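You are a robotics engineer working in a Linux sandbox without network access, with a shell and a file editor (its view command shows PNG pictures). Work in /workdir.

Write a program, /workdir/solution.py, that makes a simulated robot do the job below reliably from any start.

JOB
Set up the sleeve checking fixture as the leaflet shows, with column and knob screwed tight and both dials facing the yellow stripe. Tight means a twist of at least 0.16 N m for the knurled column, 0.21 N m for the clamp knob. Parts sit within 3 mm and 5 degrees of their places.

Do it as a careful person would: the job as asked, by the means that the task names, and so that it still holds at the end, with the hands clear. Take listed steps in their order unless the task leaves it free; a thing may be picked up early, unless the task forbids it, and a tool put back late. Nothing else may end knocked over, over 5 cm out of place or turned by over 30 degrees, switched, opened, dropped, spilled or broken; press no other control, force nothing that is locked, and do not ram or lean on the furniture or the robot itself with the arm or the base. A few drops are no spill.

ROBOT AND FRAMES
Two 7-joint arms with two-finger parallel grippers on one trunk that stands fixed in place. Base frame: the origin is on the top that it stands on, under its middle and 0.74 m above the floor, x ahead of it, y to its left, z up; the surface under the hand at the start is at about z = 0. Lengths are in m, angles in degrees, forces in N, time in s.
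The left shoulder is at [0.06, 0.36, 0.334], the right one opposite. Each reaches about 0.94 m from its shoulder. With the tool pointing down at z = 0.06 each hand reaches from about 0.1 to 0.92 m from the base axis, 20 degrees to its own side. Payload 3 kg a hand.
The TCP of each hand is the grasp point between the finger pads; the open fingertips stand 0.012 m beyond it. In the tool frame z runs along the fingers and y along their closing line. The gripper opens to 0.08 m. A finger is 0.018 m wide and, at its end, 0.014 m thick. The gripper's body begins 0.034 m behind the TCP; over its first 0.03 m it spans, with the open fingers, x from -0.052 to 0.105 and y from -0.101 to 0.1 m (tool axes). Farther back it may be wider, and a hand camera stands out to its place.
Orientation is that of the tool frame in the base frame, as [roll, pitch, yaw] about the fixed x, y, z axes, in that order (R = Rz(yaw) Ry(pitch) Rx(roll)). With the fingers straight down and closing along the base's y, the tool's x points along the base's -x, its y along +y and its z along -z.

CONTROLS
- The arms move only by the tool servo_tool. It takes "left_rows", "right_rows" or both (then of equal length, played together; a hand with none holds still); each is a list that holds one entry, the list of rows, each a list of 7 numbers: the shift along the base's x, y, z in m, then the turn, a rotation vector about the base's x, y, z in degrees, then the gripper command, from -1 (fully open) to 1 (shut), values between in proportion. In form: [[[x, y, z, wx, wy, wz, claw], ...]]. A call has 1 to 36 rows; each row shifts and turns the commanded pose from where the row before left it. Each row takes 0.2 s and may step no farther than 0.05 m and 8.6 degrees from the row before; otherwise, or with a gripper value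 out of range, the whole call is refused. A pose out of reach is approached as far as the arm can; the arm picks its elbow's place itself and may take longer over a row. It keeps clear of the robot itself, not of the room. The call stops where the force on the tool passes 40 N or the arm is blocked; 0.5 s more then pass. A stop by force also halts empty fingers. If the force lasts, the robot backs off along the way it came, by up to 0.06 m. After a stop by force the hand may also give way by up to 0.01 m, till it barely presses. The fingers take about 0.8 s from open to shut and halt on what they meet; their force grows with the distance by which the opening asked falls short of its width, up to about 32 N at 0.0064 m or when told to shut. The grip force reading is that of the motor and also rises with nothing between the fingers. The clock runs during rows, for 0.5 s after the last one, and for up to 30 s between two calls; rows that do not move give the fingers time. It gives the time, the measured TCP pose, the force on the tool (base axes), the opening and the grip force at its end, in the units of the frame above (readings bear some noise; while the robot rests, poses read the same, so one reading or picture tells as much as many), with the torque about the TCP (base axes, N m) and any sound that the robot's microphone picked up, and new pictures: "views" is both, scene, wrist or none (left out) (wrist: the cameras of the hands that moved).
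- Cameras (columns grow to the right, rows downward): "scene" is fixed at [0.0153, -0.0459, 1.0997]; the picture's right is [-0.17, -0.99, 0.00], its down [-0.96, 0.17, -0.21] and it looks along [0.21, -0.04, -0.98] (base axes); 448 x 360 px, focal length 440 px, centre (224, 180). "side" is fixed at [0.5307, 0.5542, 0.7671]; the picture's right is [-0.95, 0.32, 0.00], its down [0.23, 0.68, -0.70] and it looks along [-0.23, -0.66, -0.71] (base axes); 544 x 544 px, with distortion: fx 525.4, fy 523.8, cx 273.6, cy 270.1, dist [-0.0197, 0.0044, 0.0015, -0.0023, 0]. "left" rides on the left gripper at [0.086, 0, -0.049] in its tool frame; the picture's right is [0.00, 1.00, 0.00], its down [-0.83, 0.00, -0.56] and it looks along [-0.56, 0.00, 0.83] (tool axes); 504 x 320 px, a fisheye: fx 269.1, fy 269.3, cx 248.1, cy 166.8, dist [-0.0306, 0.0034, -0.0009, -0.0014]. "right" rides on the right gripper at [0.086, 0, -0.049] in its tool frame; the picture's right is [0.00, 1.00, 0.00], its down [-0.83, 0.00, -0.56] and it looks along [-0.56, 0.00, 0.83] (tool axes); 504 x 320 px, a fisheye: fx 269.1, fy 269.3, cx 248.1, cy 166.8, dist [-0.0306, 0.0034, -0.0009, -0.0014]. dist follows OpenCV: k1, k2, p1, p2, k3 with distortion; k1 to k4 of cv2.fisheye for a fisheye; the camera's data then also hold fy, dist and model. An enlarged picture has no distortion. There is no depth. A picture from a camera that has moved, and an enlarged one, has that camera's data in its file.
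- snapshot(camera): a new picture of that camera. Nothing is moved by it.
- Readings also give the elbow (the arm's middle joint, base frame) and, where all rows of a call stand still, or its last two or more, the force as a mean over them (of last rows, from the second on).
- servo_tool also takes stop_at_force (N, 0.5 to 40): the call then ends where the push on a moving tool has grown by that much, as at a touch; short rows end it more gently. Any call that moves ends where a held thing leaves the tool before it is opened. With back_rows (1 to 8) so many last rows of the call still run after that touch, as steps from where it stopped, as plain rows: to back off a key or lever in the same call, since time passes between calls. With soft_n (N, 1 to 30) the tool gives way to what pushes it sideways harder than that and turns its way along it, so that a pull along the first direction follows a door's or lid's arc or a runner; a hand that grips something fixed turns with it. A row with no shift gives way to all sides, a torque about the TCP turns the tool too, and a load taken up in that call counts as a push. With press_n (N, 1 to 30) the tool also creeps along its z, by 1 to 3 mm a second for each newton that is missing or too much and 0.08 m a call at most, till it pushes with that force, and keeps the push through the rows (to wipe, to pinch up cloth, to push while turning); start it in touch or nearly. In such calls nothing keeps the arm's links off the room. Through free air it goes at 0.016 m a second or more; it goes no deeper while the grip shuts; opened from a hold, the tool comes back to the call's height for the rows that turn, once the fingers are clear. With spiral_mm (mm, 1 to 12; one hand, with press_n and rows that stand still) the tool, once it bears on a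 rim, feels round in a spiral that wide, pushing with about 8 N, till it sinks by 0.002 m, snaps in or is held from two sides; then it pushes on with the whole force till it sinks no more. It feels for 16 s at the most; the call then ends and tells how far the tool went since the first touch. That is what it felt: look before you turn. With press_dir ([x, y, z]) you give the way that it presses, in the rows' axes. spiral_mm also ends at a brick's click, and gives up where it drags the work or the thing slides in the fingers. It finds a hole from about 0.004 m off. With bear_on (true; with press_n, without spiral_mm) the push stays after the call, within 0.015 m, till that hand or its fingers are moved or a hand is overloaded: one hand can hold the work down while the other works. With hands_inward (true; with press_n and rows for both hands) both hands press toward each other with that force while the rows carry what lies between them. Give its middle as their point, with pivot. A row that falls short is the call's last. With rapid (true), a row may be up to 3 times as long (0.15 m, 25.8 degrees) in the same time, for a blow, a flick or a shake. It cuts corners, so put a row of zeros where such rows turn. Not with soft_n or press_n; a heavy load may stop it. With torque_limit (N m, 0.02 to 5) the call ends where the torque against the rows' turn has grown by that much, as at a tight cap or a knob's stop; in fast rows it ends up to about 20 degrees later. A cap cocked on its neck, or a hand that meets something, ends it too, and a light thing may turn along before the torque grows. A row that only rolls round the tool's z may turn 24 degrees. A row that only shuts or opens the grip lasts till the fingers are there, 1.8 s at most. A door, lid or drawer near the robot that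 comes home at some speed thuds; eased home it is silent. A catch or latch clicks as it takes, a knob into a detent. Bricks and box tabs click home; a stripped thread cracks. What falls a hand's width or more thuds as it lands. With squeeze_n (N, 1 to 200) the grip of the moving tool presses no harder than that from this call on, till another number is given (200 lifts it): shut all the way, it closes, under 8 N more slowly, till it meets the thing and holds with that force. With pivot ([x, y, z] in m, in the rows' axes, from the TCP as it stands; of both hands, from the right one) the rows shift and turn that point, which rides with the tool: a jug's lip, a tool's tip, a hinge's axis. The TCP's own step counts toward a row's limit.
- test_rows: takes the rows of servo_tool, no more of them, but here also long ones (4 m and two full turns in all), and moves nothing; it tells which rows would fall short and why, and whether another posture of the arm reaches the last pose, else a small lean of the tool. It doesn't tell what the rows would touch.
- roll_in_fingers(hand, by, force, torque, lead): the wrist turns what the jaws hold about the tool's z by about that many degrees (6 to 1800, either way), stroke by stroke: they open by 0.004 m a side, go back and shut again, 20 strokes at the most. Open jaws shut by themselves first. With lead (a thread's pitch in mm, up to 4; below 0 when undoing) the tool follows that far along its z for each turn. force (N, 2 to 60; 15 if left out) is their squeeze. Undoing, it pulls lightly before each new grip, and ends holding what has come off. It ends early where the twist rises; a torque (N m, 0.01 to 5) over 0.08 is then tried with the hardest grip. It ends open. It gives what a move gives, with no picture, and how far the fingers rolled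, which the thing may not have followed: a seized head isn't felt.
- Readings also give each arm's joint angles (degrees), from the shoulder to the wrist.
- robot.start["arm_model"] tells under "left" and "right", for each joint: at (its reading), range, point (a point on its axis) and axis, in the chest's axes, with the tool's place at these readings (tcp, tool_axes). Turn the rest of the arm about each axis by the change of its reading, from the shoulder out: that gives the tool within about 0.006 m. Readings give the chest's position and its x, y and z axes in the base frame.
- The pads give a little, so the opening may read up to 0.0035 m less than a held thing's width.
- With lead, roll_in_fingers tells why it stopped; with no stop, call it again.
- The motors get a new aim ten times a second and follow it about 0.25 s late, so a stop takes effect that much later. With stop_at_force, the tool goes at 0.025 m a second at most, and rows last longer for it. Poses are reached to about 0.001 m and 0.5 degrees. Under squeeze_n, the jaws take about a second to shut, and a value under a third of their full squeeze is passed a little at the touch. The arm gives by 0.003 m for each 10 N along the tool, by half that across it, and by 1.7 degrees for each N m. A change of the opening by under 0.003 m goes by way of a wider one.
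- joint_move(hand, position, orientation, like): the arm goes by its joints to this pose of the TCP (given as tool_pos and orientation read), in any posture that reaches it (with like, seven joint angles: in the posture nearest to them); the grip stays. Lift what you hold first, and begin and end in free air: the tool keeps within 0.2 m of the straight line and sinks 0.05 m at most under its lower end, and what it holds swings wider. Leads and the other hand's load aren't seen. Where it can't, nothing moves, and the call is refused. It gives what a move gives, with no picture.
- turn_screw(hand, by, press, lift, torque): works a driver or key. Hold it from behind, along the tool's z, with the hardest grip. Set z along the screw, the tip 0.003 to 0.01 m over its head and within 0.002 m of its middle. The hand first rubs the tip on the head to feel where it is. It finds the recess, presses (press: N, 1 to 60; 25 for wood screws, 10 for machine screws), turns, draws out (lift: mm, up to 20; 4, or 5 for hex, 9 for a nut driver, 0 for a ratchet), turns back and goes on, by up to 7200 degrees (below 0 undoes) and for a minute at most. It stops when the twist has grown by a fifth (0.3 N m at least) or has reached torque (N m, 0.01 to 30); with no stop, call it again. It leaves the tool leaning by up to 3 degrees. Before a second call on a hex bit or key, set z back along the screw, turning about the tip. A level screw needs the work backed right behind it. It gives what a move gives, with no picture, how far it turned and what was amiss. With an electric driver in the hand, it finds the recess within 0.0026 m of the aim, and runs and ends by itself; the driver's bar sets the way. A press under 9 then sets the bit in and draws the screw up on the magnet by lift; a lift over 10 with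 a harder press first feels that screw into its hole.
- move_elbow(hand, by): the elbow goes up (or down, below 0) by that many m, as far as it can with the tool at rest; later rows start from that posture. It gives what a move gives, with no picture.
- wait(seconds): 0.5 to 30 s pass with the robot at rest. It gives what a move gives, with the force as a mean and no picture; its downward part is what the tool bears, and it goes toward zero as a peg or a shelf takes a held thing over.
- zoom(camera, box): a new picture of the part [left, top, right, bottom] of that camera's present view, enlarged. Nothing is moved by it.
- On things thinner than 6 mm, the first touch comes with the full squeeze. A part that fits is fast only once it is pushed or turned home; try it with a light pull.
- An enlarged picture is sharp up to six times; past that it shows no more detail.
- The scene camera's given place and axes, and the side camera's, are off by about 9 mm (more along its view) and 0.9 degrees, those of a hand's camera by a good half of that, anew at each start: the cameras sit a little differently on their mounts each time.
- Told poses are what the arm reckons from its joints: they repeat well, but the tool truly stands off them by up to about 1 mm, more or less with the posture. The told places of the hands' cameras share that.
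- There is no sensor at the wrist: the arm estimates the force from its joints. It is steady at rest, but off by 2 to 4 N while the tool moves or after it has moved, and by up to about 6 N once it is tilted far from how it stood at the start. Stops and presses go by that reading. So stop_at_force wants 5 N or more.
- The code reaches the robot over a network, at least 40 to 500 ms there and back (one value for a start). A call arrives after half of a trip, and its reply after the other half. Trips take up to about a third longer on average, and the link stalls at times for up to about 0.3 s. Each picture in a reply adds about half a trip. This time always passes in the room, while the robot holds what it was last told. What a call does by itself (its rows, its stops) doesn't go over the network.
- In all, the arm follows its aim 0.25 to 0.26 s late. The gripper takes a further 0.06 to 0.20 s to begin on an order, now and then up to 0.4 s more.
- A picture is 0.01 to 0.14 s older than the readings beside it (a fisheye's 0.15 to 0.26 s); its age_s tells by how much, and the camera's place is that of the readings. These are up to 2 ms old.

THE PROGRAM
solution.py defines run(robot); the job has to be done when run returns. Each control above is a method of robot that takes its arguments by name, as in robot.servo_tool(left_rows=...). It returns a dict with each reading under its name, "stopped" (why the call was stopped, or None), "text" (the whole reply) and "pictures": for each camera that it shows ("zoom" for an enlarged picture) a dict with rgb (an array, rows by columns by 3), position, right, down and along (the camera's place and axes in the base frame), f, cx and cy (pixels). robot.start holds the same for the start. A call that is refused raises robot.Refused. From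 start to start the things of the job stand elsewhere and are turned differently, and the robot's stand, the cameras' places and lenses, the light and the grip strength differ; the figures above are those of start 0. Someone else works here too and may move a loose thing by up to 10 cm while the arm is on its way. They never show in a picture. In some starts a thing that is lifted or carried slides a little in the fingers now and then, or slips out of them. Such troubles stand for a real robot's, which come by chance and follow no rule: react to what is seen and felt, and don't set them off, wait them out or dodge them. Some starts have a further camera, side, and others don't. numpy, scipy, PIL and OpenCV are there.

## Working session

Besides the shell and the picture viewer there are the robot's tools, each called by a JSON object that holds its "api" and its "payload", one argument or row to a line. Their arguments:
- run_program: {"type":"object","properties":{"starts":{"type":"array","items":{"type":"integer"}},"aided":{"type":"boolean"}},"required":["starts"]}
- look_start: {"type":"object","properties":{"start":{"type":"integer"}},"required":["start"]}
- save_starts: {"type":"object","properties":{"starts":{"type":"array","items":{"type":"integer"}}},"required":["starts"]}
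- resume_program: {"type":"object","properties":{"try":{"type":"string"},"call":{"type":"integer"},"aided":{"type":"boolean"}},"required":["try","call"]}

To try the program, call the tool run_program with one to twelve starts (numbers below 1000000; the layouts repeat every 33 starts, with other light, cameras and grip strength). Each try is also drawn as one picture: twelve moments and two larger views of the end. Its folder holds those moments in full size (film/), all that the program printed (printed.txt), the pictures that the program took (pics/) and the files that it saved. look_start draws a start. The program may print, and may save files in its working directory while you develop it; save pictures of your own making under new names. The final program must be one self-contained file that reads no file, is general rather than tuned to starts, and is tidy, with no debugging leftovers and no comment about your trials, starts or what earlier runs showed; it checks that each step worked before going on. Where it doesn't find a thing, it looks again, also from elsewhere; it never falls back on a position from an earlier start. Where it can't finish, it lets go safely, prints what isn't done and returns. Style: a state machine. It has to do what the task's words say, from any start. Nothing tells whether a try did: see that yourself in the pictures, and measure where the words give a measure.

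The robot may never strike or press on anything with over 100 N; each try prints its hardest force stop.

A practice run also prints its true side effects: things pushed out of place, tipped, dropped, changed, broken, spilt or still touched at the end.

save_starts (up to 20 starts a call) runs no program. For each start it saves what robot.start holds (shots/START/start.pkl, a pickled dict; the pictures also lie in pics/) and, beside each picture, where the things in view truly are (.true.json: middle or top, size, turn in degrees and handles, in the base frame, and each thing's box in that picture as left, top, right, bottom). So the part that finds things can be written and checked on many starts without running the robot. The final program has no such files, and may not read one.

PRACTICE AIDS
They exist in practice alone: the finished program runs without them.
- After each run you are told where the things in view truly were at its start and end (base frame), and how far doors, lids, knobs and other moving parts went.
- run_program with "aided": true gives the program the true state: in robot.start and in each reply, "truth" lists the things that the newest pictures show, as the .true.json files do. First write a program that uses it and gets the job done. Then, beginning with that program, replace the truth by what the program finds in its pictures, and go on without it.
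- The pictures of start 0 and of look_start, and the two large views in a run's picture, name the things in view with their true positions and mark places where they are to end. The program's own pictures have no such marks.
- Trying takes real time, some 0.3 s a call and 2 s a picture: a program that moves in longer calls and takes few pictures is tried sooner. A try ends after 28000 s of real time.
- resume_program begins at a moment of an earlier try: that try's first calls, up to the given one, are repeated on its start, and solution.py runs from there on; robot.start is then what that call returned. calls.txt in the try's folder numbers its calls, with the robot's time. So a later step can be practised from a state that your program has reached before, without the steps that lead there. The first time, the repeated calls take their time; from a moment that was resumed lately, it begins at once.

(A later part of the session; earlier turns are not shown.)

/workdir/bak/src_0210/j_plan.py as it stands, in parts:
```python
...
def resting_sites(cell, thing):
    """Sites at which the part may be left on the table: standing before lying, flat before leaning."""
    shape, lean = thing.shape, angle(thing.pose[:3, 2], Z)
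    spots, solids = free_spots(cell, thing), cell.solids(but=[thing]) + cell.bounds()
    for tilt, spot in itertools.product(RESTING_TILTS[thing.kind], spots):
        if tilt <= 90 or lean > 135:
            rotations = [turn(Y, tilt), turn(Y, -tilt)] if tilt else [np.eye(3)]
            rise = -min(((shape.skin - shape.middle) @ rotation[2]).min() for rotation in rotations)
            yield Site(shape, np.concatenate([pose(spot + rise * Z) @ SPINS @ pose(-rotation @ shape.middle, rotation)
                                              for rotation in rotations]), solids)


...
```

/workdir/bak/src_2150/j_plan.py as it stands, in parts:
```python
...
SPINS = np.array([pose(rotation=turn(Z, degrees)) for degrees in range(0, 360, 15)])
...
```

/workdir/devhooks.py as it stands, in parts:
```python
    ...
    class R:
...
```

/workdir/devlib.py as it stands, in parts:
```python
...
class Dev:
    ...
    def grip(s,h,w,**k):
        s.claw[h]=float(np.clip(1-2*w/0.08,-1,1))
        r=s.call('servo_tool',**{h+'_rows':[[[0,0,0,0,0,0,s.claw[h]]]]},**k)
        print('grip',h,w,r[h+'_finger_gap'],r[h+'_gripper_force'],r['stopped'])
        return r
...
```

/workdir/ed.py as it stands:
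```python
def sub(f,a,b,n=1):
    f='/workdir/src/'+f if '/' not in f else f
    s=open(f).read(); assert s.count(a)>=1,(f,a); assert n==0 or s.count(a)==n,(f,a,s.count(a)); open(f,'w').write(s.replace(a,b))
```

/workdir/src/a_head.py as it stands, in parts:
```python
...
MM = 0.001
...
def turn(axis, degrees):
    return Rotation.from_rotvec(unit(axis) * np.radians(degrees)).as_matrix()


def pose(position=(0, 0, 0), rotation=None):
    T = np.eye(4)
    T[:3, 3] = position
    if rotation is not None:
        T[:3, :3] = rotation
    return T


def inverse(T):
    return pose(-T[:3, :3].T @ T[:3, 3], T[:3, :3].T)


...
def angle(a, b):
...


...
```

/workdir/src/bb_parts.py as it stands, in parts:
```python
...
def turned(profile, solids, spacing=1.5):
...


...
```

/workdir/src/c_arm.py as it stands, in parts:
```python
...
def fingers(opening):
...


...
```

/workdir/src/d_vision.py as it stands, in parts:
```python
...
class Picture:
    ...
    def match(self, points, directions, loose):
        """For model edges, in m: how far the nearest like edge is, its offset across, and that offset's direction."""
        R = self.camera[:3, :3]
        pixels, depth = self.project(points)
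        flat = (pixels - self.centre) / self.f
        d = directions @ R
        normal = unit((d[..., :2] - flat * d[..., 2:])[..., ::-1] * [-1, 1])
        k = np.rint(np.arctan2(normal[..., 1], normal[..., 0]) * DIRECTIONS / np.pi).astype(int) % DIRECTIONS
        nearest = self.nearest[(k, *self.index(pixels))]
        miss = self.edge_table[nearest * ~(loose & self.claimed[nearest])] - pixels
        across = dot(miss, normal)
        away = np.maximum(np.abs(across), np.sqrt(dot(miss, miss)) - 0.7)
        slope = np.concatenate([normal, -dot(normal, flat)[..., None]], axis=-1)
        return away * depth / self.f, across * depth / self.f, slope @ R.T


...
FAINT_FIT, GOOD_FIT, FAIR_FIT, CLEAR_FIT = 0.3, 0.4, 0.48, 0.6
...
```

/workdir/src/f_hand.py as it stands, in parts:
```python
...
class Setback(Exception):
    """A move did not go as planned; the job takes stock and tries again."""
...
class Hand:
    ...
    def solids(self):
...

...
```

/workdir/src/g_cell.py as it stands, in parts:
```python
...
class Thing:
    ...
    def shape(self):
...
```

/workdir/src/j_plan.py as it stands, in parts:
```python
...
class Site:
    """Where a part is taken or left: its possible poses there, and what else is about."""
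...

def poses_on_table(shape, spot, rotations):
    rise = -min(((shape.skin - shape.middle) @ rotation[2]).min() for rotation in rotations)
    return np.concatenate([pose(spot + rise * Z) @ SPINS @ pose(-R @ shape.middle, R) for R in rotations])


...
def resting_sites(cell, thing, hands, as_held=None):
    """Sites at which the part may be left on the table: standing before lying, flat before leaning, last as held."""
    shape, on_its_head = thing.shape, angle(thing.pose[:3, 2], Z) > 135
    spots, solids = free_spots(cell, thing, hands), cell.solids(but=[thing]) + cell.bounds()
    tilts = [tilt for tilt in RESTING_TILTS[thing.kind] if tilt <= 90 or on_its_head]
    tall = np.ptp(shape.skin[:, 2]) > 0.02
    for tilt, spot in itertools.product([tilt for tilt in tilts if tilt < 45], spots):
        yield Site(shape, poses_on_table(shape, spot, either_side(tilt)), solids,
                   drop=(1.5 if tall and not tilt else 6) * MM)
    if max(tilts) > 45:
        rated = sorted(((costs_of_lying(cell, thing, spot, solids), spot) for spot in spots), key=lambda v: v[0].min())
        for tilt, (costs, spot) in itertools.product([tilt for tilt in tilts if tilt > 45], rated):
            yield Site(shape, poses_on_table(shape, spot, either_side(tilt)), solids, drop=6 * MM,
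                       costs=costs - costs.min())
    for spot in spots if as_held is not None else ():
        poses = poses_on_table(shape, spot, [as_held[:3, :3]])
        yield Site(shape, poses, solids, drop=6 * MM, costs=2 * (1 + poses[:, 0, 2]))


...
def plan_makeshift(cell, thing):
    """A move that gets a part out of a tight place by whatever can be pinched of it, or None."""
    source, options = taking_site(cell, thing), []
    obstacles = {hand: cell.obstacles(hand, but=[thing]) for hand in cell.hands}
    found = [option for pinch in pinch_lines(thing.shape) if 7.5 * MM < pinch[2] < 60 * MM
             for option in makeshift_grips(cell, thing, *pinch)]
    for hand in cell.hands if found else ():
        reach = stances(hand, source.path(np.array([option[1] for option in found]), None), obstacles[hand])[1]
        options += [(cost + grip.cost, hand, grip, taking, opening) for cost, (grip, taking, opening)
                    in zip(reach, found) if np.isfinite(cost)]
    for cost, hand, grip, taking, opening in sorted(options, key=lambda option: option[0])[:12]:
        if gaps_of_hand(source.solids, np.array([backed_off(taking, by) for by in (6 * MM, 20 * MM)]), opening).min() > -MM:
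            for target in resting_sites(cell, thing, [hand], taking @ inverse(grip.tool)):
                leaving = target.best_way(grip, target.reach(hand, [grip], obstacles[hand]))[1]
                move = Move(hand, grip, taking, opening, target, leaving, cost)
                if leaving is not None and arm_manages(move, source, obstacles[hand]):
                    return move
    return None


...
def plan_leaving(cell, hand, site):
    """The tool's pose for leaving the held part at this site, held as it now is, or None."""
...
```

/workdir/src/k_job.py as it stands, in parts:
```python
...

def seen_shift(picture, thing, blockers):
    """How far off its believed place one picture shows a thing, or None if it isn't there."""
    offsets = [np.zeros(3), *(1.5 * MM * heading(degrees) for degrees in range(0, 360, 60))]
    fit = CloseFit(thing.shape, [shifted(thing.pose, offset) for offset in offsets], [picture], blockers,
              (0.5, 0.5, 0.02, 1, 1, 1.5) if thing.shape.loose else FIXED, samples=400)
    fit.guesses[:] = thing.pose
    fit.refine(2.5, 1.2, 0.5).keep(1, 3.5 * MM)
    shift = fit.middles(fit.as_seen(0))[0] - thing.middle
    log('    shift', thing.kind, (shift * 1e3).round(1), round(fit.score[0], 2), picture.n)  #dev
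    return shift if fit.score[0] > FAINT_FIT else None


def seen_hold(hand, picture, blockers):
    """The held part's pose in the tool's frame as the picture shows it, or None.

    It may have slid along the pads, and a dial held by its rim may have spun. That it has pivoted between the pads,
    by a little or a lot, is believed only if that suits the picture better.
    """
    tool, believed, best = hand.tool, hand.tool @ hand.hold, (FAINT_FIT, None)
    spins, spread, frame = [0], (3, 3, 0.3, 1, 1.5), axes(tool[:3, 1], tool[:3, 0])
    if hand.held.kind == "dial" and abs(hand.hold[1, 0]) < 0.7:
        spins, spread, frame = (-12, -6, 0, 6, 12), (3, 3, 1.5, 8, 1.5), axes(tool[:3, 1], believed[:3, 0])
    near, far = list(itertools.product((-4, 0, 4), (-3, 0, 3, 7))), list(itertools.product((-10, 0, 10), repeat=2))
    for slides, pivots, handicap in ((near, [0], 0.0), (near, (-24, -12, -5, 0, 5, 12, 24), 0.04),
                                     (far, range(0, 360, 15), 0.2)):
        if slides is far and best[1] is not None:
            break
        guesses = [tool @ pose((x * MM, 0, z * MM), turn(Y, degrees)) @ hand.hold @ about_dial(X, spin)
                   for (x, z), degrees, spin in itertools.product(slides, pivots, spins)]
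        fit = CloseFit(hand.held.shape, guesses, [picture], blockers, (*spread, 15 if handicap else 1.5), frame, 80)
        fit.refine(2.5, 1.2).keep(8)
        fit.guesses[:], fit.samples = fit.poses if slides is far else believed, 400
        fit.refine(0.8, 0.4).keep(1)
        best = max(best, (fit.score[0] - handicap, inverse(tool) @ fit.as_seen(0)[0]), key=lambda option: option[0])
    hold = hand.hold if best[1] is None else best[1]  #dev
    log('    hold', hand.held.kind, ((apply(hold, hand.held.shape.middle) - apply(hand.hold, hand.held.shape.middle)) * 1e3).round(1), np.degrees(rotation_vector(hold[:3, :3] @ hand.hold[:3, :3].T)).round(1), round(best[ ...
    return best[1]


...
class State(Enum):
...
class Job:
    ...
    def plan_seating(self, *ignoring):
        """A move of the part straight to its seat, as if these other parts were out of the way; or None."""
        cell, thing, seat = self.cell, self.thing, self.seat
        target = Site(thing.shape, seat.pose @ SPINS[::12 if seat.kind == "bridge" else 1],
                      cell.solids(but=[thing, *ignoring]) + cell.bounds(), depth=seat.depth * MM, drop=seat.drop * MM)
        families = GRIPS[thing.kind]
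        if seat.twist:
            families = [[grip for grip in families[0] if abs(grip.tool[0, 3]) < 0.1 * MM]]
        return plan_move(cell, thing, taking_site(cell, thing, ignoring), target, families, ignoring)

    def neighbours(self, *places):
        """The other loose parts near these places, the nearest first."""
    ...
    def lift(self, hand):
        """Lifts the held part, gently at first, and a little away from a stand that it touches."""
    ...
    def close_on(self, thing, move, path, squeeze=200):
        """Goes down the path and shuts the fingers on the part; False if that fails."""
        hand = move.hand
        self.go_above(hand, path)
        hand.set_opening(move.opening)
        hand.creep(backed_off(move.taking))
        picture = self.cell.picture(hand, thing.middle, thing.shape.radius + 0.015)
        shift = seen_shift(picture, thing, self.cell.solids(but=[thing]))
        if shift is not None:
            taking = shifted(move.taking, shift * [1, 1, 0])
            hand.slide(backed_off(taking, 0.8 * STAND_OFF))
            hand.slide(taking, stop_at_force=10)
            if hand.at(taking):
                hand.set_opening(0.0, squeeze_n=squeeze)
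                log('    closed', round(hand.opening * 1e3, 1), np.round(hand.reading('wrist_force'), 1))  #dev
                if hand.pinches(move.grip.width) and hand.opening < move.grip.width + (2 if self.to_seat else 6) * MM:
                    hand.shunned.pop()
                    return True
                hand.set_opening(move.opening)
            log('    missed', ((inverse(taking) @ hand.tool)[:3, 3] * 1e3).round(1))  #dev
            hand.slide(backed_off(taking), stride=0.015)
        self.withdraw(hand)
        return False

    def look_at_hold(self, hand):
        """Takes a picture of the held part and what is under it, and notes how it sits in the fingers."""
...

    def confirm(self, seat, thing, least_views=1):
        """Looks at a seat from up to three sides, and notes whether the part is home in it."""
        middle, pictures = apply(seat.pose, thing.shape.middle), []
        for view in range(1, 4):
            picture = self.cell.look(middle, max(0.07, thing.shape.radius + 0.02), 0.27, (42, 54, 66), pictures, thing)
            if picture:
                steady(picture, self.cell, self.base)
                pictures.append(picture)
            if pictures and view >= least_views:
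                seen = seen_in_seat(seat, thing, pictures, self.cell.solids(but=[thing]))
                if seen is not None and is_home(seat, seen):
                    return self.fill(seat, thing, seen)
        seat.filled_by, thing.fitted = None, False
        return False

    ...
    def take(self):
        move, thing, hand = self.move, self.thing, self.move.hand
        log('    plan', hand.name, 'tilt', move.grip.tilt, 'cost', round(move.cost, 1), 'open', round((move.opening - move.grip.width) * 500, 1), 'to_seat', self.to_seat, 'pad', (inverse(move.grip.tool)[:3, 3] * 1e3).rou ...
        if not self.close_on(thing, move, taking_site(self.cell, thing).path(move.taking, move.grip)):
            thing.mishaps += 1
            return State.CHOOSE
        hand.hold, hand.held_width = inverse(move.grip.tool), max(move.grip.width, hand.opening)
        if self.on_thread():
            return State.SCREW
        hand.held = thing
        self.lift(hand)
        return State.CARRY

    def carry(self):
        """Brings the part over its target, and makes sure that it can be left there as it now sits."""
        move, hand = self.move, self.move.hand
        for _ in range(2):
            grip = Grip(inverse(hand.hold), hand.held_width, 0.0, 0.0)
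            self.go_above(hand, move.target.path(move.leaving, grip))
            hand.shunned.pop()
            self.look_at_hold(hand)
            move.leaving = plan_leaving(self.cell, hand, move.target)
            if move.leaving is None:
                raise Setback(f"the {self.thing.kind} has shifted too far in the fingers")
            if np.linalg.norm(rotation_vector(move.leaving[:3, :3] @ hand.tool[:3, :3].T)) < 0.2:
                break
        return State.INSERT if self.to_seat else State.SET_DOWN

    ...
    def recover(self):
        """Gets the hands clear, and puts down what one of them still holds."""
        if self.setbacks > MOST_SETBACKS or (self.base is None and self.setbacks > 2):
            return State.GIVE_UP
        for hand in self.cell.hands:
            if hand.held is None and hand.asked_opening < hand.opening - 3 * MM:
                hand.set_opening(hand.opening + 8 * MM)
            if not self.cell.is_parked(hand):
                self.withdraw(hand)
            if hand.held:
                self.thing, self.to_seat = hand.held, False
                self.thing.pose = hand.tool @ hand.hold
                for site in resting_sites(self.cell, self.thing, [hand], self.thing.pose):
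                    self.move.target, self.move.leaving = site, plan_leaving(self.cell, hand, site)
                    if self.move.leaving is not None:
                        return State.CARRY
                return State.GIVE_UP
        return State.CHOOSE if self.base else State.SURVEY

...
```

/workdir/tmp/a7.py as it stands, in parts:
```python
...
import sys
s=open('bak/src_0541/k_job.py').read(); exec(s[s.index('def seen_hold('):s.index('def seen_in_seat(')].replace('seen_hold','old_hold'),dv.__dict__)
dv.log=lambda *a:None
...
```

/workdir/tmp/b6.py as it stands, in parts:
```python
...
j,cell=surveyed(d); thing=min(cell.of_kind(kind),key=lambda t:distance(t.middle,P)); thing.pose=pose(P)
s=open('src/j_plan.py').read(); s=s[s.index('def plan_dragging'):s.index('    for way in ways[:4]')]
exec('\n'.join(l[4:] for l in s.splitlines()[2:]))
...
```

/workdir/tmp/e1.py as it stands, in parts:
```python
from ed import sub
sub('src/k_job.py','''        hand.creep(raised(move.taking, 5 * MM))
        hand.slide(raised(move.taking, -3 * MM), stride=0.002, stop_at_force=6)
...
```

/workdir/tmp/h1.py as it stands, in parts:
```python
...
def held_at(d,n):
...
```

```bash
cd /workdir; export PYTHONPATH=.:$PYTHONPATH OMP_NUM_THREADS=1 OPENBLAS_NUM_THREADS=1; cat > tmp/e4.py <<'E'
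from ed import sub
sub('src/d_vision.py','''        return away * depth / self.f, across * depth / self.f, slope @ R.T''','''        return away * np.maximum(depth, 0.06) / self.f, across * depth / self.f, slope @ R.T''')
sub('src/k_job.py','''        if slides is far and best[1] is not None:
            break''','''        if slides is far and best[0] > FAIR_FIT:
            break''')
sub('src/k_job.py','''def seen_shift(picture, thing, blockers):''','''def seen_shift(picture, thing, blockers, least=FAINT_FIT):''')
sub('src/k_job.py','''    return shift if fit.score[0] > FAINT_FIT else None''','''    return shift if fit.score[0] > least else None''')
sub('src/k_job.py','''        shift = seen_shift(picture, thing, self.cell.solids(but=[thing]))
''','''        shift = seen_shift(picture, thing, self.cell.solids(but=[thing]), max(FAINT_FIT, 0.55 * thing.score))
''')
sub('src/k_job.py','''            families = [[grip for grip in families[0] if abs(grip.tool[0, 3]) < 0.1 * MM]]
''','''            families = [[grip for grip in families[0] if abs(grip.tool[0, 3]) < 0.1 * MM]]
        elif seat.kind == "bridge":
            families = [family for family in families if abs(family[0].tilt) <= 20]
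''')
sub('src/k_job.py','''        self.lift(hand)
        return State.CARRY

    def carry''','''        self.lift(hand)
        if thing.kind == "bridge":
            self.look_at_hold(hand)
            self.aim_anew()
        return State.CARRY

    def carry''')
sub('src/k_job.py','''            self.look_at_hold(hand)
            move.leaving = plan_leaving(self.cell, hand, move.target)
            if move.leaving is None:
                raise Setback(f"the {self.thing.kind} has shifted too far in the fingers")
''','''            self.look_at_hold(hand)
            self.aim_anew()
''')
sub('src/k_job.py','''    def confirm(self, seat''','''    def aim_anew(self):
        """Suits the end of the move to how the part now sits in the fingers."""
        self.move.leaving = plan_leaving(self.cell, self.move.hand, self.move.target)
        if self.move.leaving is None:
            raise Setback(f"the {self.thing.kind} has shifted too far in the fingers")

    def confirm(self, seat''')
sub('src/k_job.py','''                self.thing, self.to_seat = hand.held, False
                self.thing.pose = hand.tool @ hand.hold
                for site in resting_sites(self.cell, self.thing, [hand], self.thing.pose):''','''                self.look_at_hold(hand)
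                self.thing, self.to_seat = hand.held, False
                self.thing.pose = hand.tool @ hand.hold
                for site in resting_sites(self.cell, self.thing, [hand], (hand.tool, hand.hold)):''')
sub('src/j_plan.py','''resting_sites(cell, thing, [hand], taking @ inverse(grip.tool))''','''resting_sites(cell, thing, [hand], (taking, inverse(grip.tool)))''')
sub('src/j_plan.py','''    """Sites at which the part may be left on the table: standing before lying, flat before leaning, last as held."""
''','''    """Sites at which the part may be left on the table: standing before lying, flat before leaning.

    Last come those for the given tool pose and hold, with the hand tipped so that the part has least far to topple.
    """
''')
sub('src/j_plan.py','''    for spot in spots if as_held is not None else ():
        poses = poses_on_table(shape, spot, [as_held[:3, :3]])
        yield Site(shape, poses, solids, drop=6 * MM, costs=2 * (1 + poses[:, 0, 2]))
''','''    if as_held:
        tool, hold = (T[:3, :3] for T in as_held)
        tipped = {degrees: tool @ turn(Y, degrees) @ hold for degrees in range(-60, 61, 15)}
        order = sorted(tipped, key=lambda degrees: rise(shape, tipped[degrees]) + 0.1 * MM * abs(degrees))
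        for degrees, spot in itertools.product(order, spots):
            poses = poses_on_table(shape, spot, [tipped[degrees]])
            yield Site(shape, poses, solids, drop=6 * MM, costs=2 * (1 + poses[:, 0, 2]))
''')
sub('src/j_plan.py','''def poses_on_table(shape, spot, rotations):
    rise = -min(((shape.skin - shape.middle) @ rotation[2]).min() for rotation in rotations)
    return np.concatenate([pose(spot + rise * Z) @ SPINS @ pose(-R @ shape.middle, R) for R in rotations])
''','''def rise(shape, rotation):
    """How high a part's middle is when it touches the table so turned."""
    return -((shape.skin - shape.middle) @ rotation[2]).min()


def poses_on_table(shape, spot, rotations):
    return np.concatenate([pose(spot + rise(shape, R) * Z) @ SPINS @ pose(-R @ shape.middle, R) for R in rotations])
''')
E
python3 tmp/e4.py; cat > tmp/h2.py <<'E'
from h1 import *
for d,n in (('runs/040_start159',112),('runs/040_start148',111)):
    h,p,cc=held_at(d,n); r=seen_hold(h,p,cc.solids()); print(None if r is None else (inverse(r)[:3,3]*1e3).round(1))
    if r is not None:
        h.hold=r
    t=h.held; t.pose=h.tool@h.hold; t0=time.time()
    for i,site in enumerate(resting_sites(cc,t,[h],(h.tool,h.hold))):
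        h.held_width=0.028; lv=plan_leaving(cc,h,site)
        if lv is not None: print('site',i,'part tilt',round(angle((lv@h.hold)[:3,2],Z)),'tool tilt',round(angle(lv[:3,2],-Z)),lv[:3,3].round(3),round(time.time()-t0)); break
E
PYTHONPATH=tmp:$PYTHONPATH python3 tmp/h2.py
```

```text
    hold bridge [0.8 0.4 0.2] [ 0.  37.8  0.4] 0.36 112 27.7 tilt 38.4 
[ 0.4 -9.7 18.6]
site 12 part tilt 23 tool tilt 50 [ 0.161 -0.004  0.057] 1
    hold bridge [0. 0. 0.] [0. 0. 0.] 0.3 111 28.1 tilt 0.1 
None
site 0 part tilt 0 tool tilt 0 [0.16  0.1   0.014] 0
```

```bash
cd /workdir; export PYTHONPATH=.:$PYTHONPATH OMP_NUM_THREADS=1 OPENBLAS_NUM_THREADS=1; sed -i 's#bak/src_0541#bak/src_0640#' tmp/a7.py; rm -f tmp/a7_*.pkl; ls -d runs/03[45]_start* | timeout 570 xargs -P2 -n1 python3 tmp/a7.py; python3 - <<'E'
import pickle,glob,numpy as np
R=[r for f in glob.glob('tmp/a7_*.pkl') for r in pickle.load(open(f,'rb'))]
print(len(R))
for k in (4,5):
    a=np.array([r[k] for r in R],float); print('seen',a[:,0].mean().round(3),'tilt>3',(a[:,1]>3).sum(),'pos>2.5',(a[:,2]>2.5).sum(),'t',a[:,3].mean().round(2))
for r in R:
    if r[4][1]>3 or r[5][1]>3 or r[4][2]>3 or r[5][2]>3 or not r[5][0]: print(r[:4],np.round(r[4][:3],1),np.round(r[5][:3],1))
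E
```

```text
758
seen 0.997 tilt>3 19 pos>2.5 36 t 0.15
seen 0.997 tilt>3 19 pos>2.5 36 t 0.17
['035_start90', 182, 'dial', True] [1.  6.  2.5] [1.  6.  2.5]
['035_start90', 183, 'dial', True] [1.  5.5 2.6] [1.  5.5 2.6]
['035_start90', 184, 'dial', True] [1.  5.4 2.9] [1.  5.4 2.9]
['035_start90', 185, 'dial', True] [1.  5.2 2.2] [1.  5.2 2.2]
['035_start84', 121, 'dial', False] [1.  3.1 4.3] [1.  3.1 4.3]
['035_start97', 94, 'button', False] [1.  6.6 1.7] [1.  6.6 1.7]
['035_start86', 98, 'button', False] [  1.   89.9 389.2] [  1.   89.9 389.2]
['035_start86', 112, 'button', True] [1.  4.3 1.3] [1.  4.3 1.3]
['035_start79', 152, 'bush', False] [1.  5.  1.3] [1.  5.  1.3]
['035_start79', 153, 'bush', True] [1.  4.8 2. ] [1.  4.8 2. ]
['035_start92', 97, 'column', True] [1.  0.5 3.4] [1.  0.5 3.4]
['035_start92', 170, 'dial', True] [1.  9.2 4.6] [1.  9.2 4.6]
['035_start92', 177, 'dial', True] [1.  4.4 2.5] [1.  4.4 2.5]
['034_start17', 96, 'button', False] [1.  7.9 2.2] [1.  7.9 2.2]
['034_start17', 97, 'button', True] [1.  7.  2.7] [1.  7.  2.7]
['034_start17', 98, 'button', True] [1.  6.8 2.8] [1.  6.8 2.8]
['035_start88', 88, 'button', True] [1.  3.5 2.5] [1.  3.5 2.5]
['035_start88', 161, 'dial', True] [1.  0.3 3. ] [1.  0.3 3. ]
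['034_start34', 174, 'dial', True] [1.  9.2 3.9] [1.  9.2 3.9]
['034_start34', 175, 'dial', True] [1.  3.6 1.2] [1.  3.6 1.2]
['035_start81', 127, 'bridge', True] [1.  0.8 4. ] [1.  0.8 4. ]
['034_start38', 166, 'dial', False] [1.  0.4 3.1] [1.  0.4 3.1]
['034_start38', 167, 'dial', True] [1.  0.1 3.1] [1.  0.1 3.1]
['034_start35', 116, 'bridge', False] [1.  2.2 6.4] [1.  2.2 6.4]
['034_start35', 117, 'bridge', True] [1.  2.6 7. ] [ 1.   2.6 18.7]
['034_start28', 168, 'bush', False] [1.  3.8 1.3] [1.  3.8 1.3]
['034_start43', 149, 'dial', False] [0.  0.9 0.7] [0.  0.9 0.7]
['034_start43', 150, 'dial', True] [0.  0.7 1.2] [0.  0.7 1.2]
```

```bash
cd /workdir; ls; wc -l src/*.py; cat build.sh
```

```text
__pycache__
bak
build.sh
devhooks.py
devlib.py
devonly.py
dryall.sh
dv.py
ed.py
exp.py
fake.py
lg.sh
mont.py
old
pics
rep.py
runs
shots
solution.py
src
start0
t1.py
t2.py
t3.py
t4.py
t5.py
tmp
    99 src/a_head.py
   219 src/b_shapes.py
   109 src/bb_parts.py
   133 src/c_arm.py
   316 src/d_vision.py
   242 src/f_hand.py
   205 src/g_cell.py
   337 src/h_find.py
   133 src/i_survey.py
   462 src/j_plan.py
   518 src/k_job.py
  2773 total
#!/bin/bash
# build.sh dev|final
cd /workdir
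if [ "$1" = final ]; then cat src/*.py | grep -v '#dev$' > solution.py; else cat src/*.py devhooks.py > solution.py; fi
python3 -m py_compile solution.py && wc -l solution.py
```

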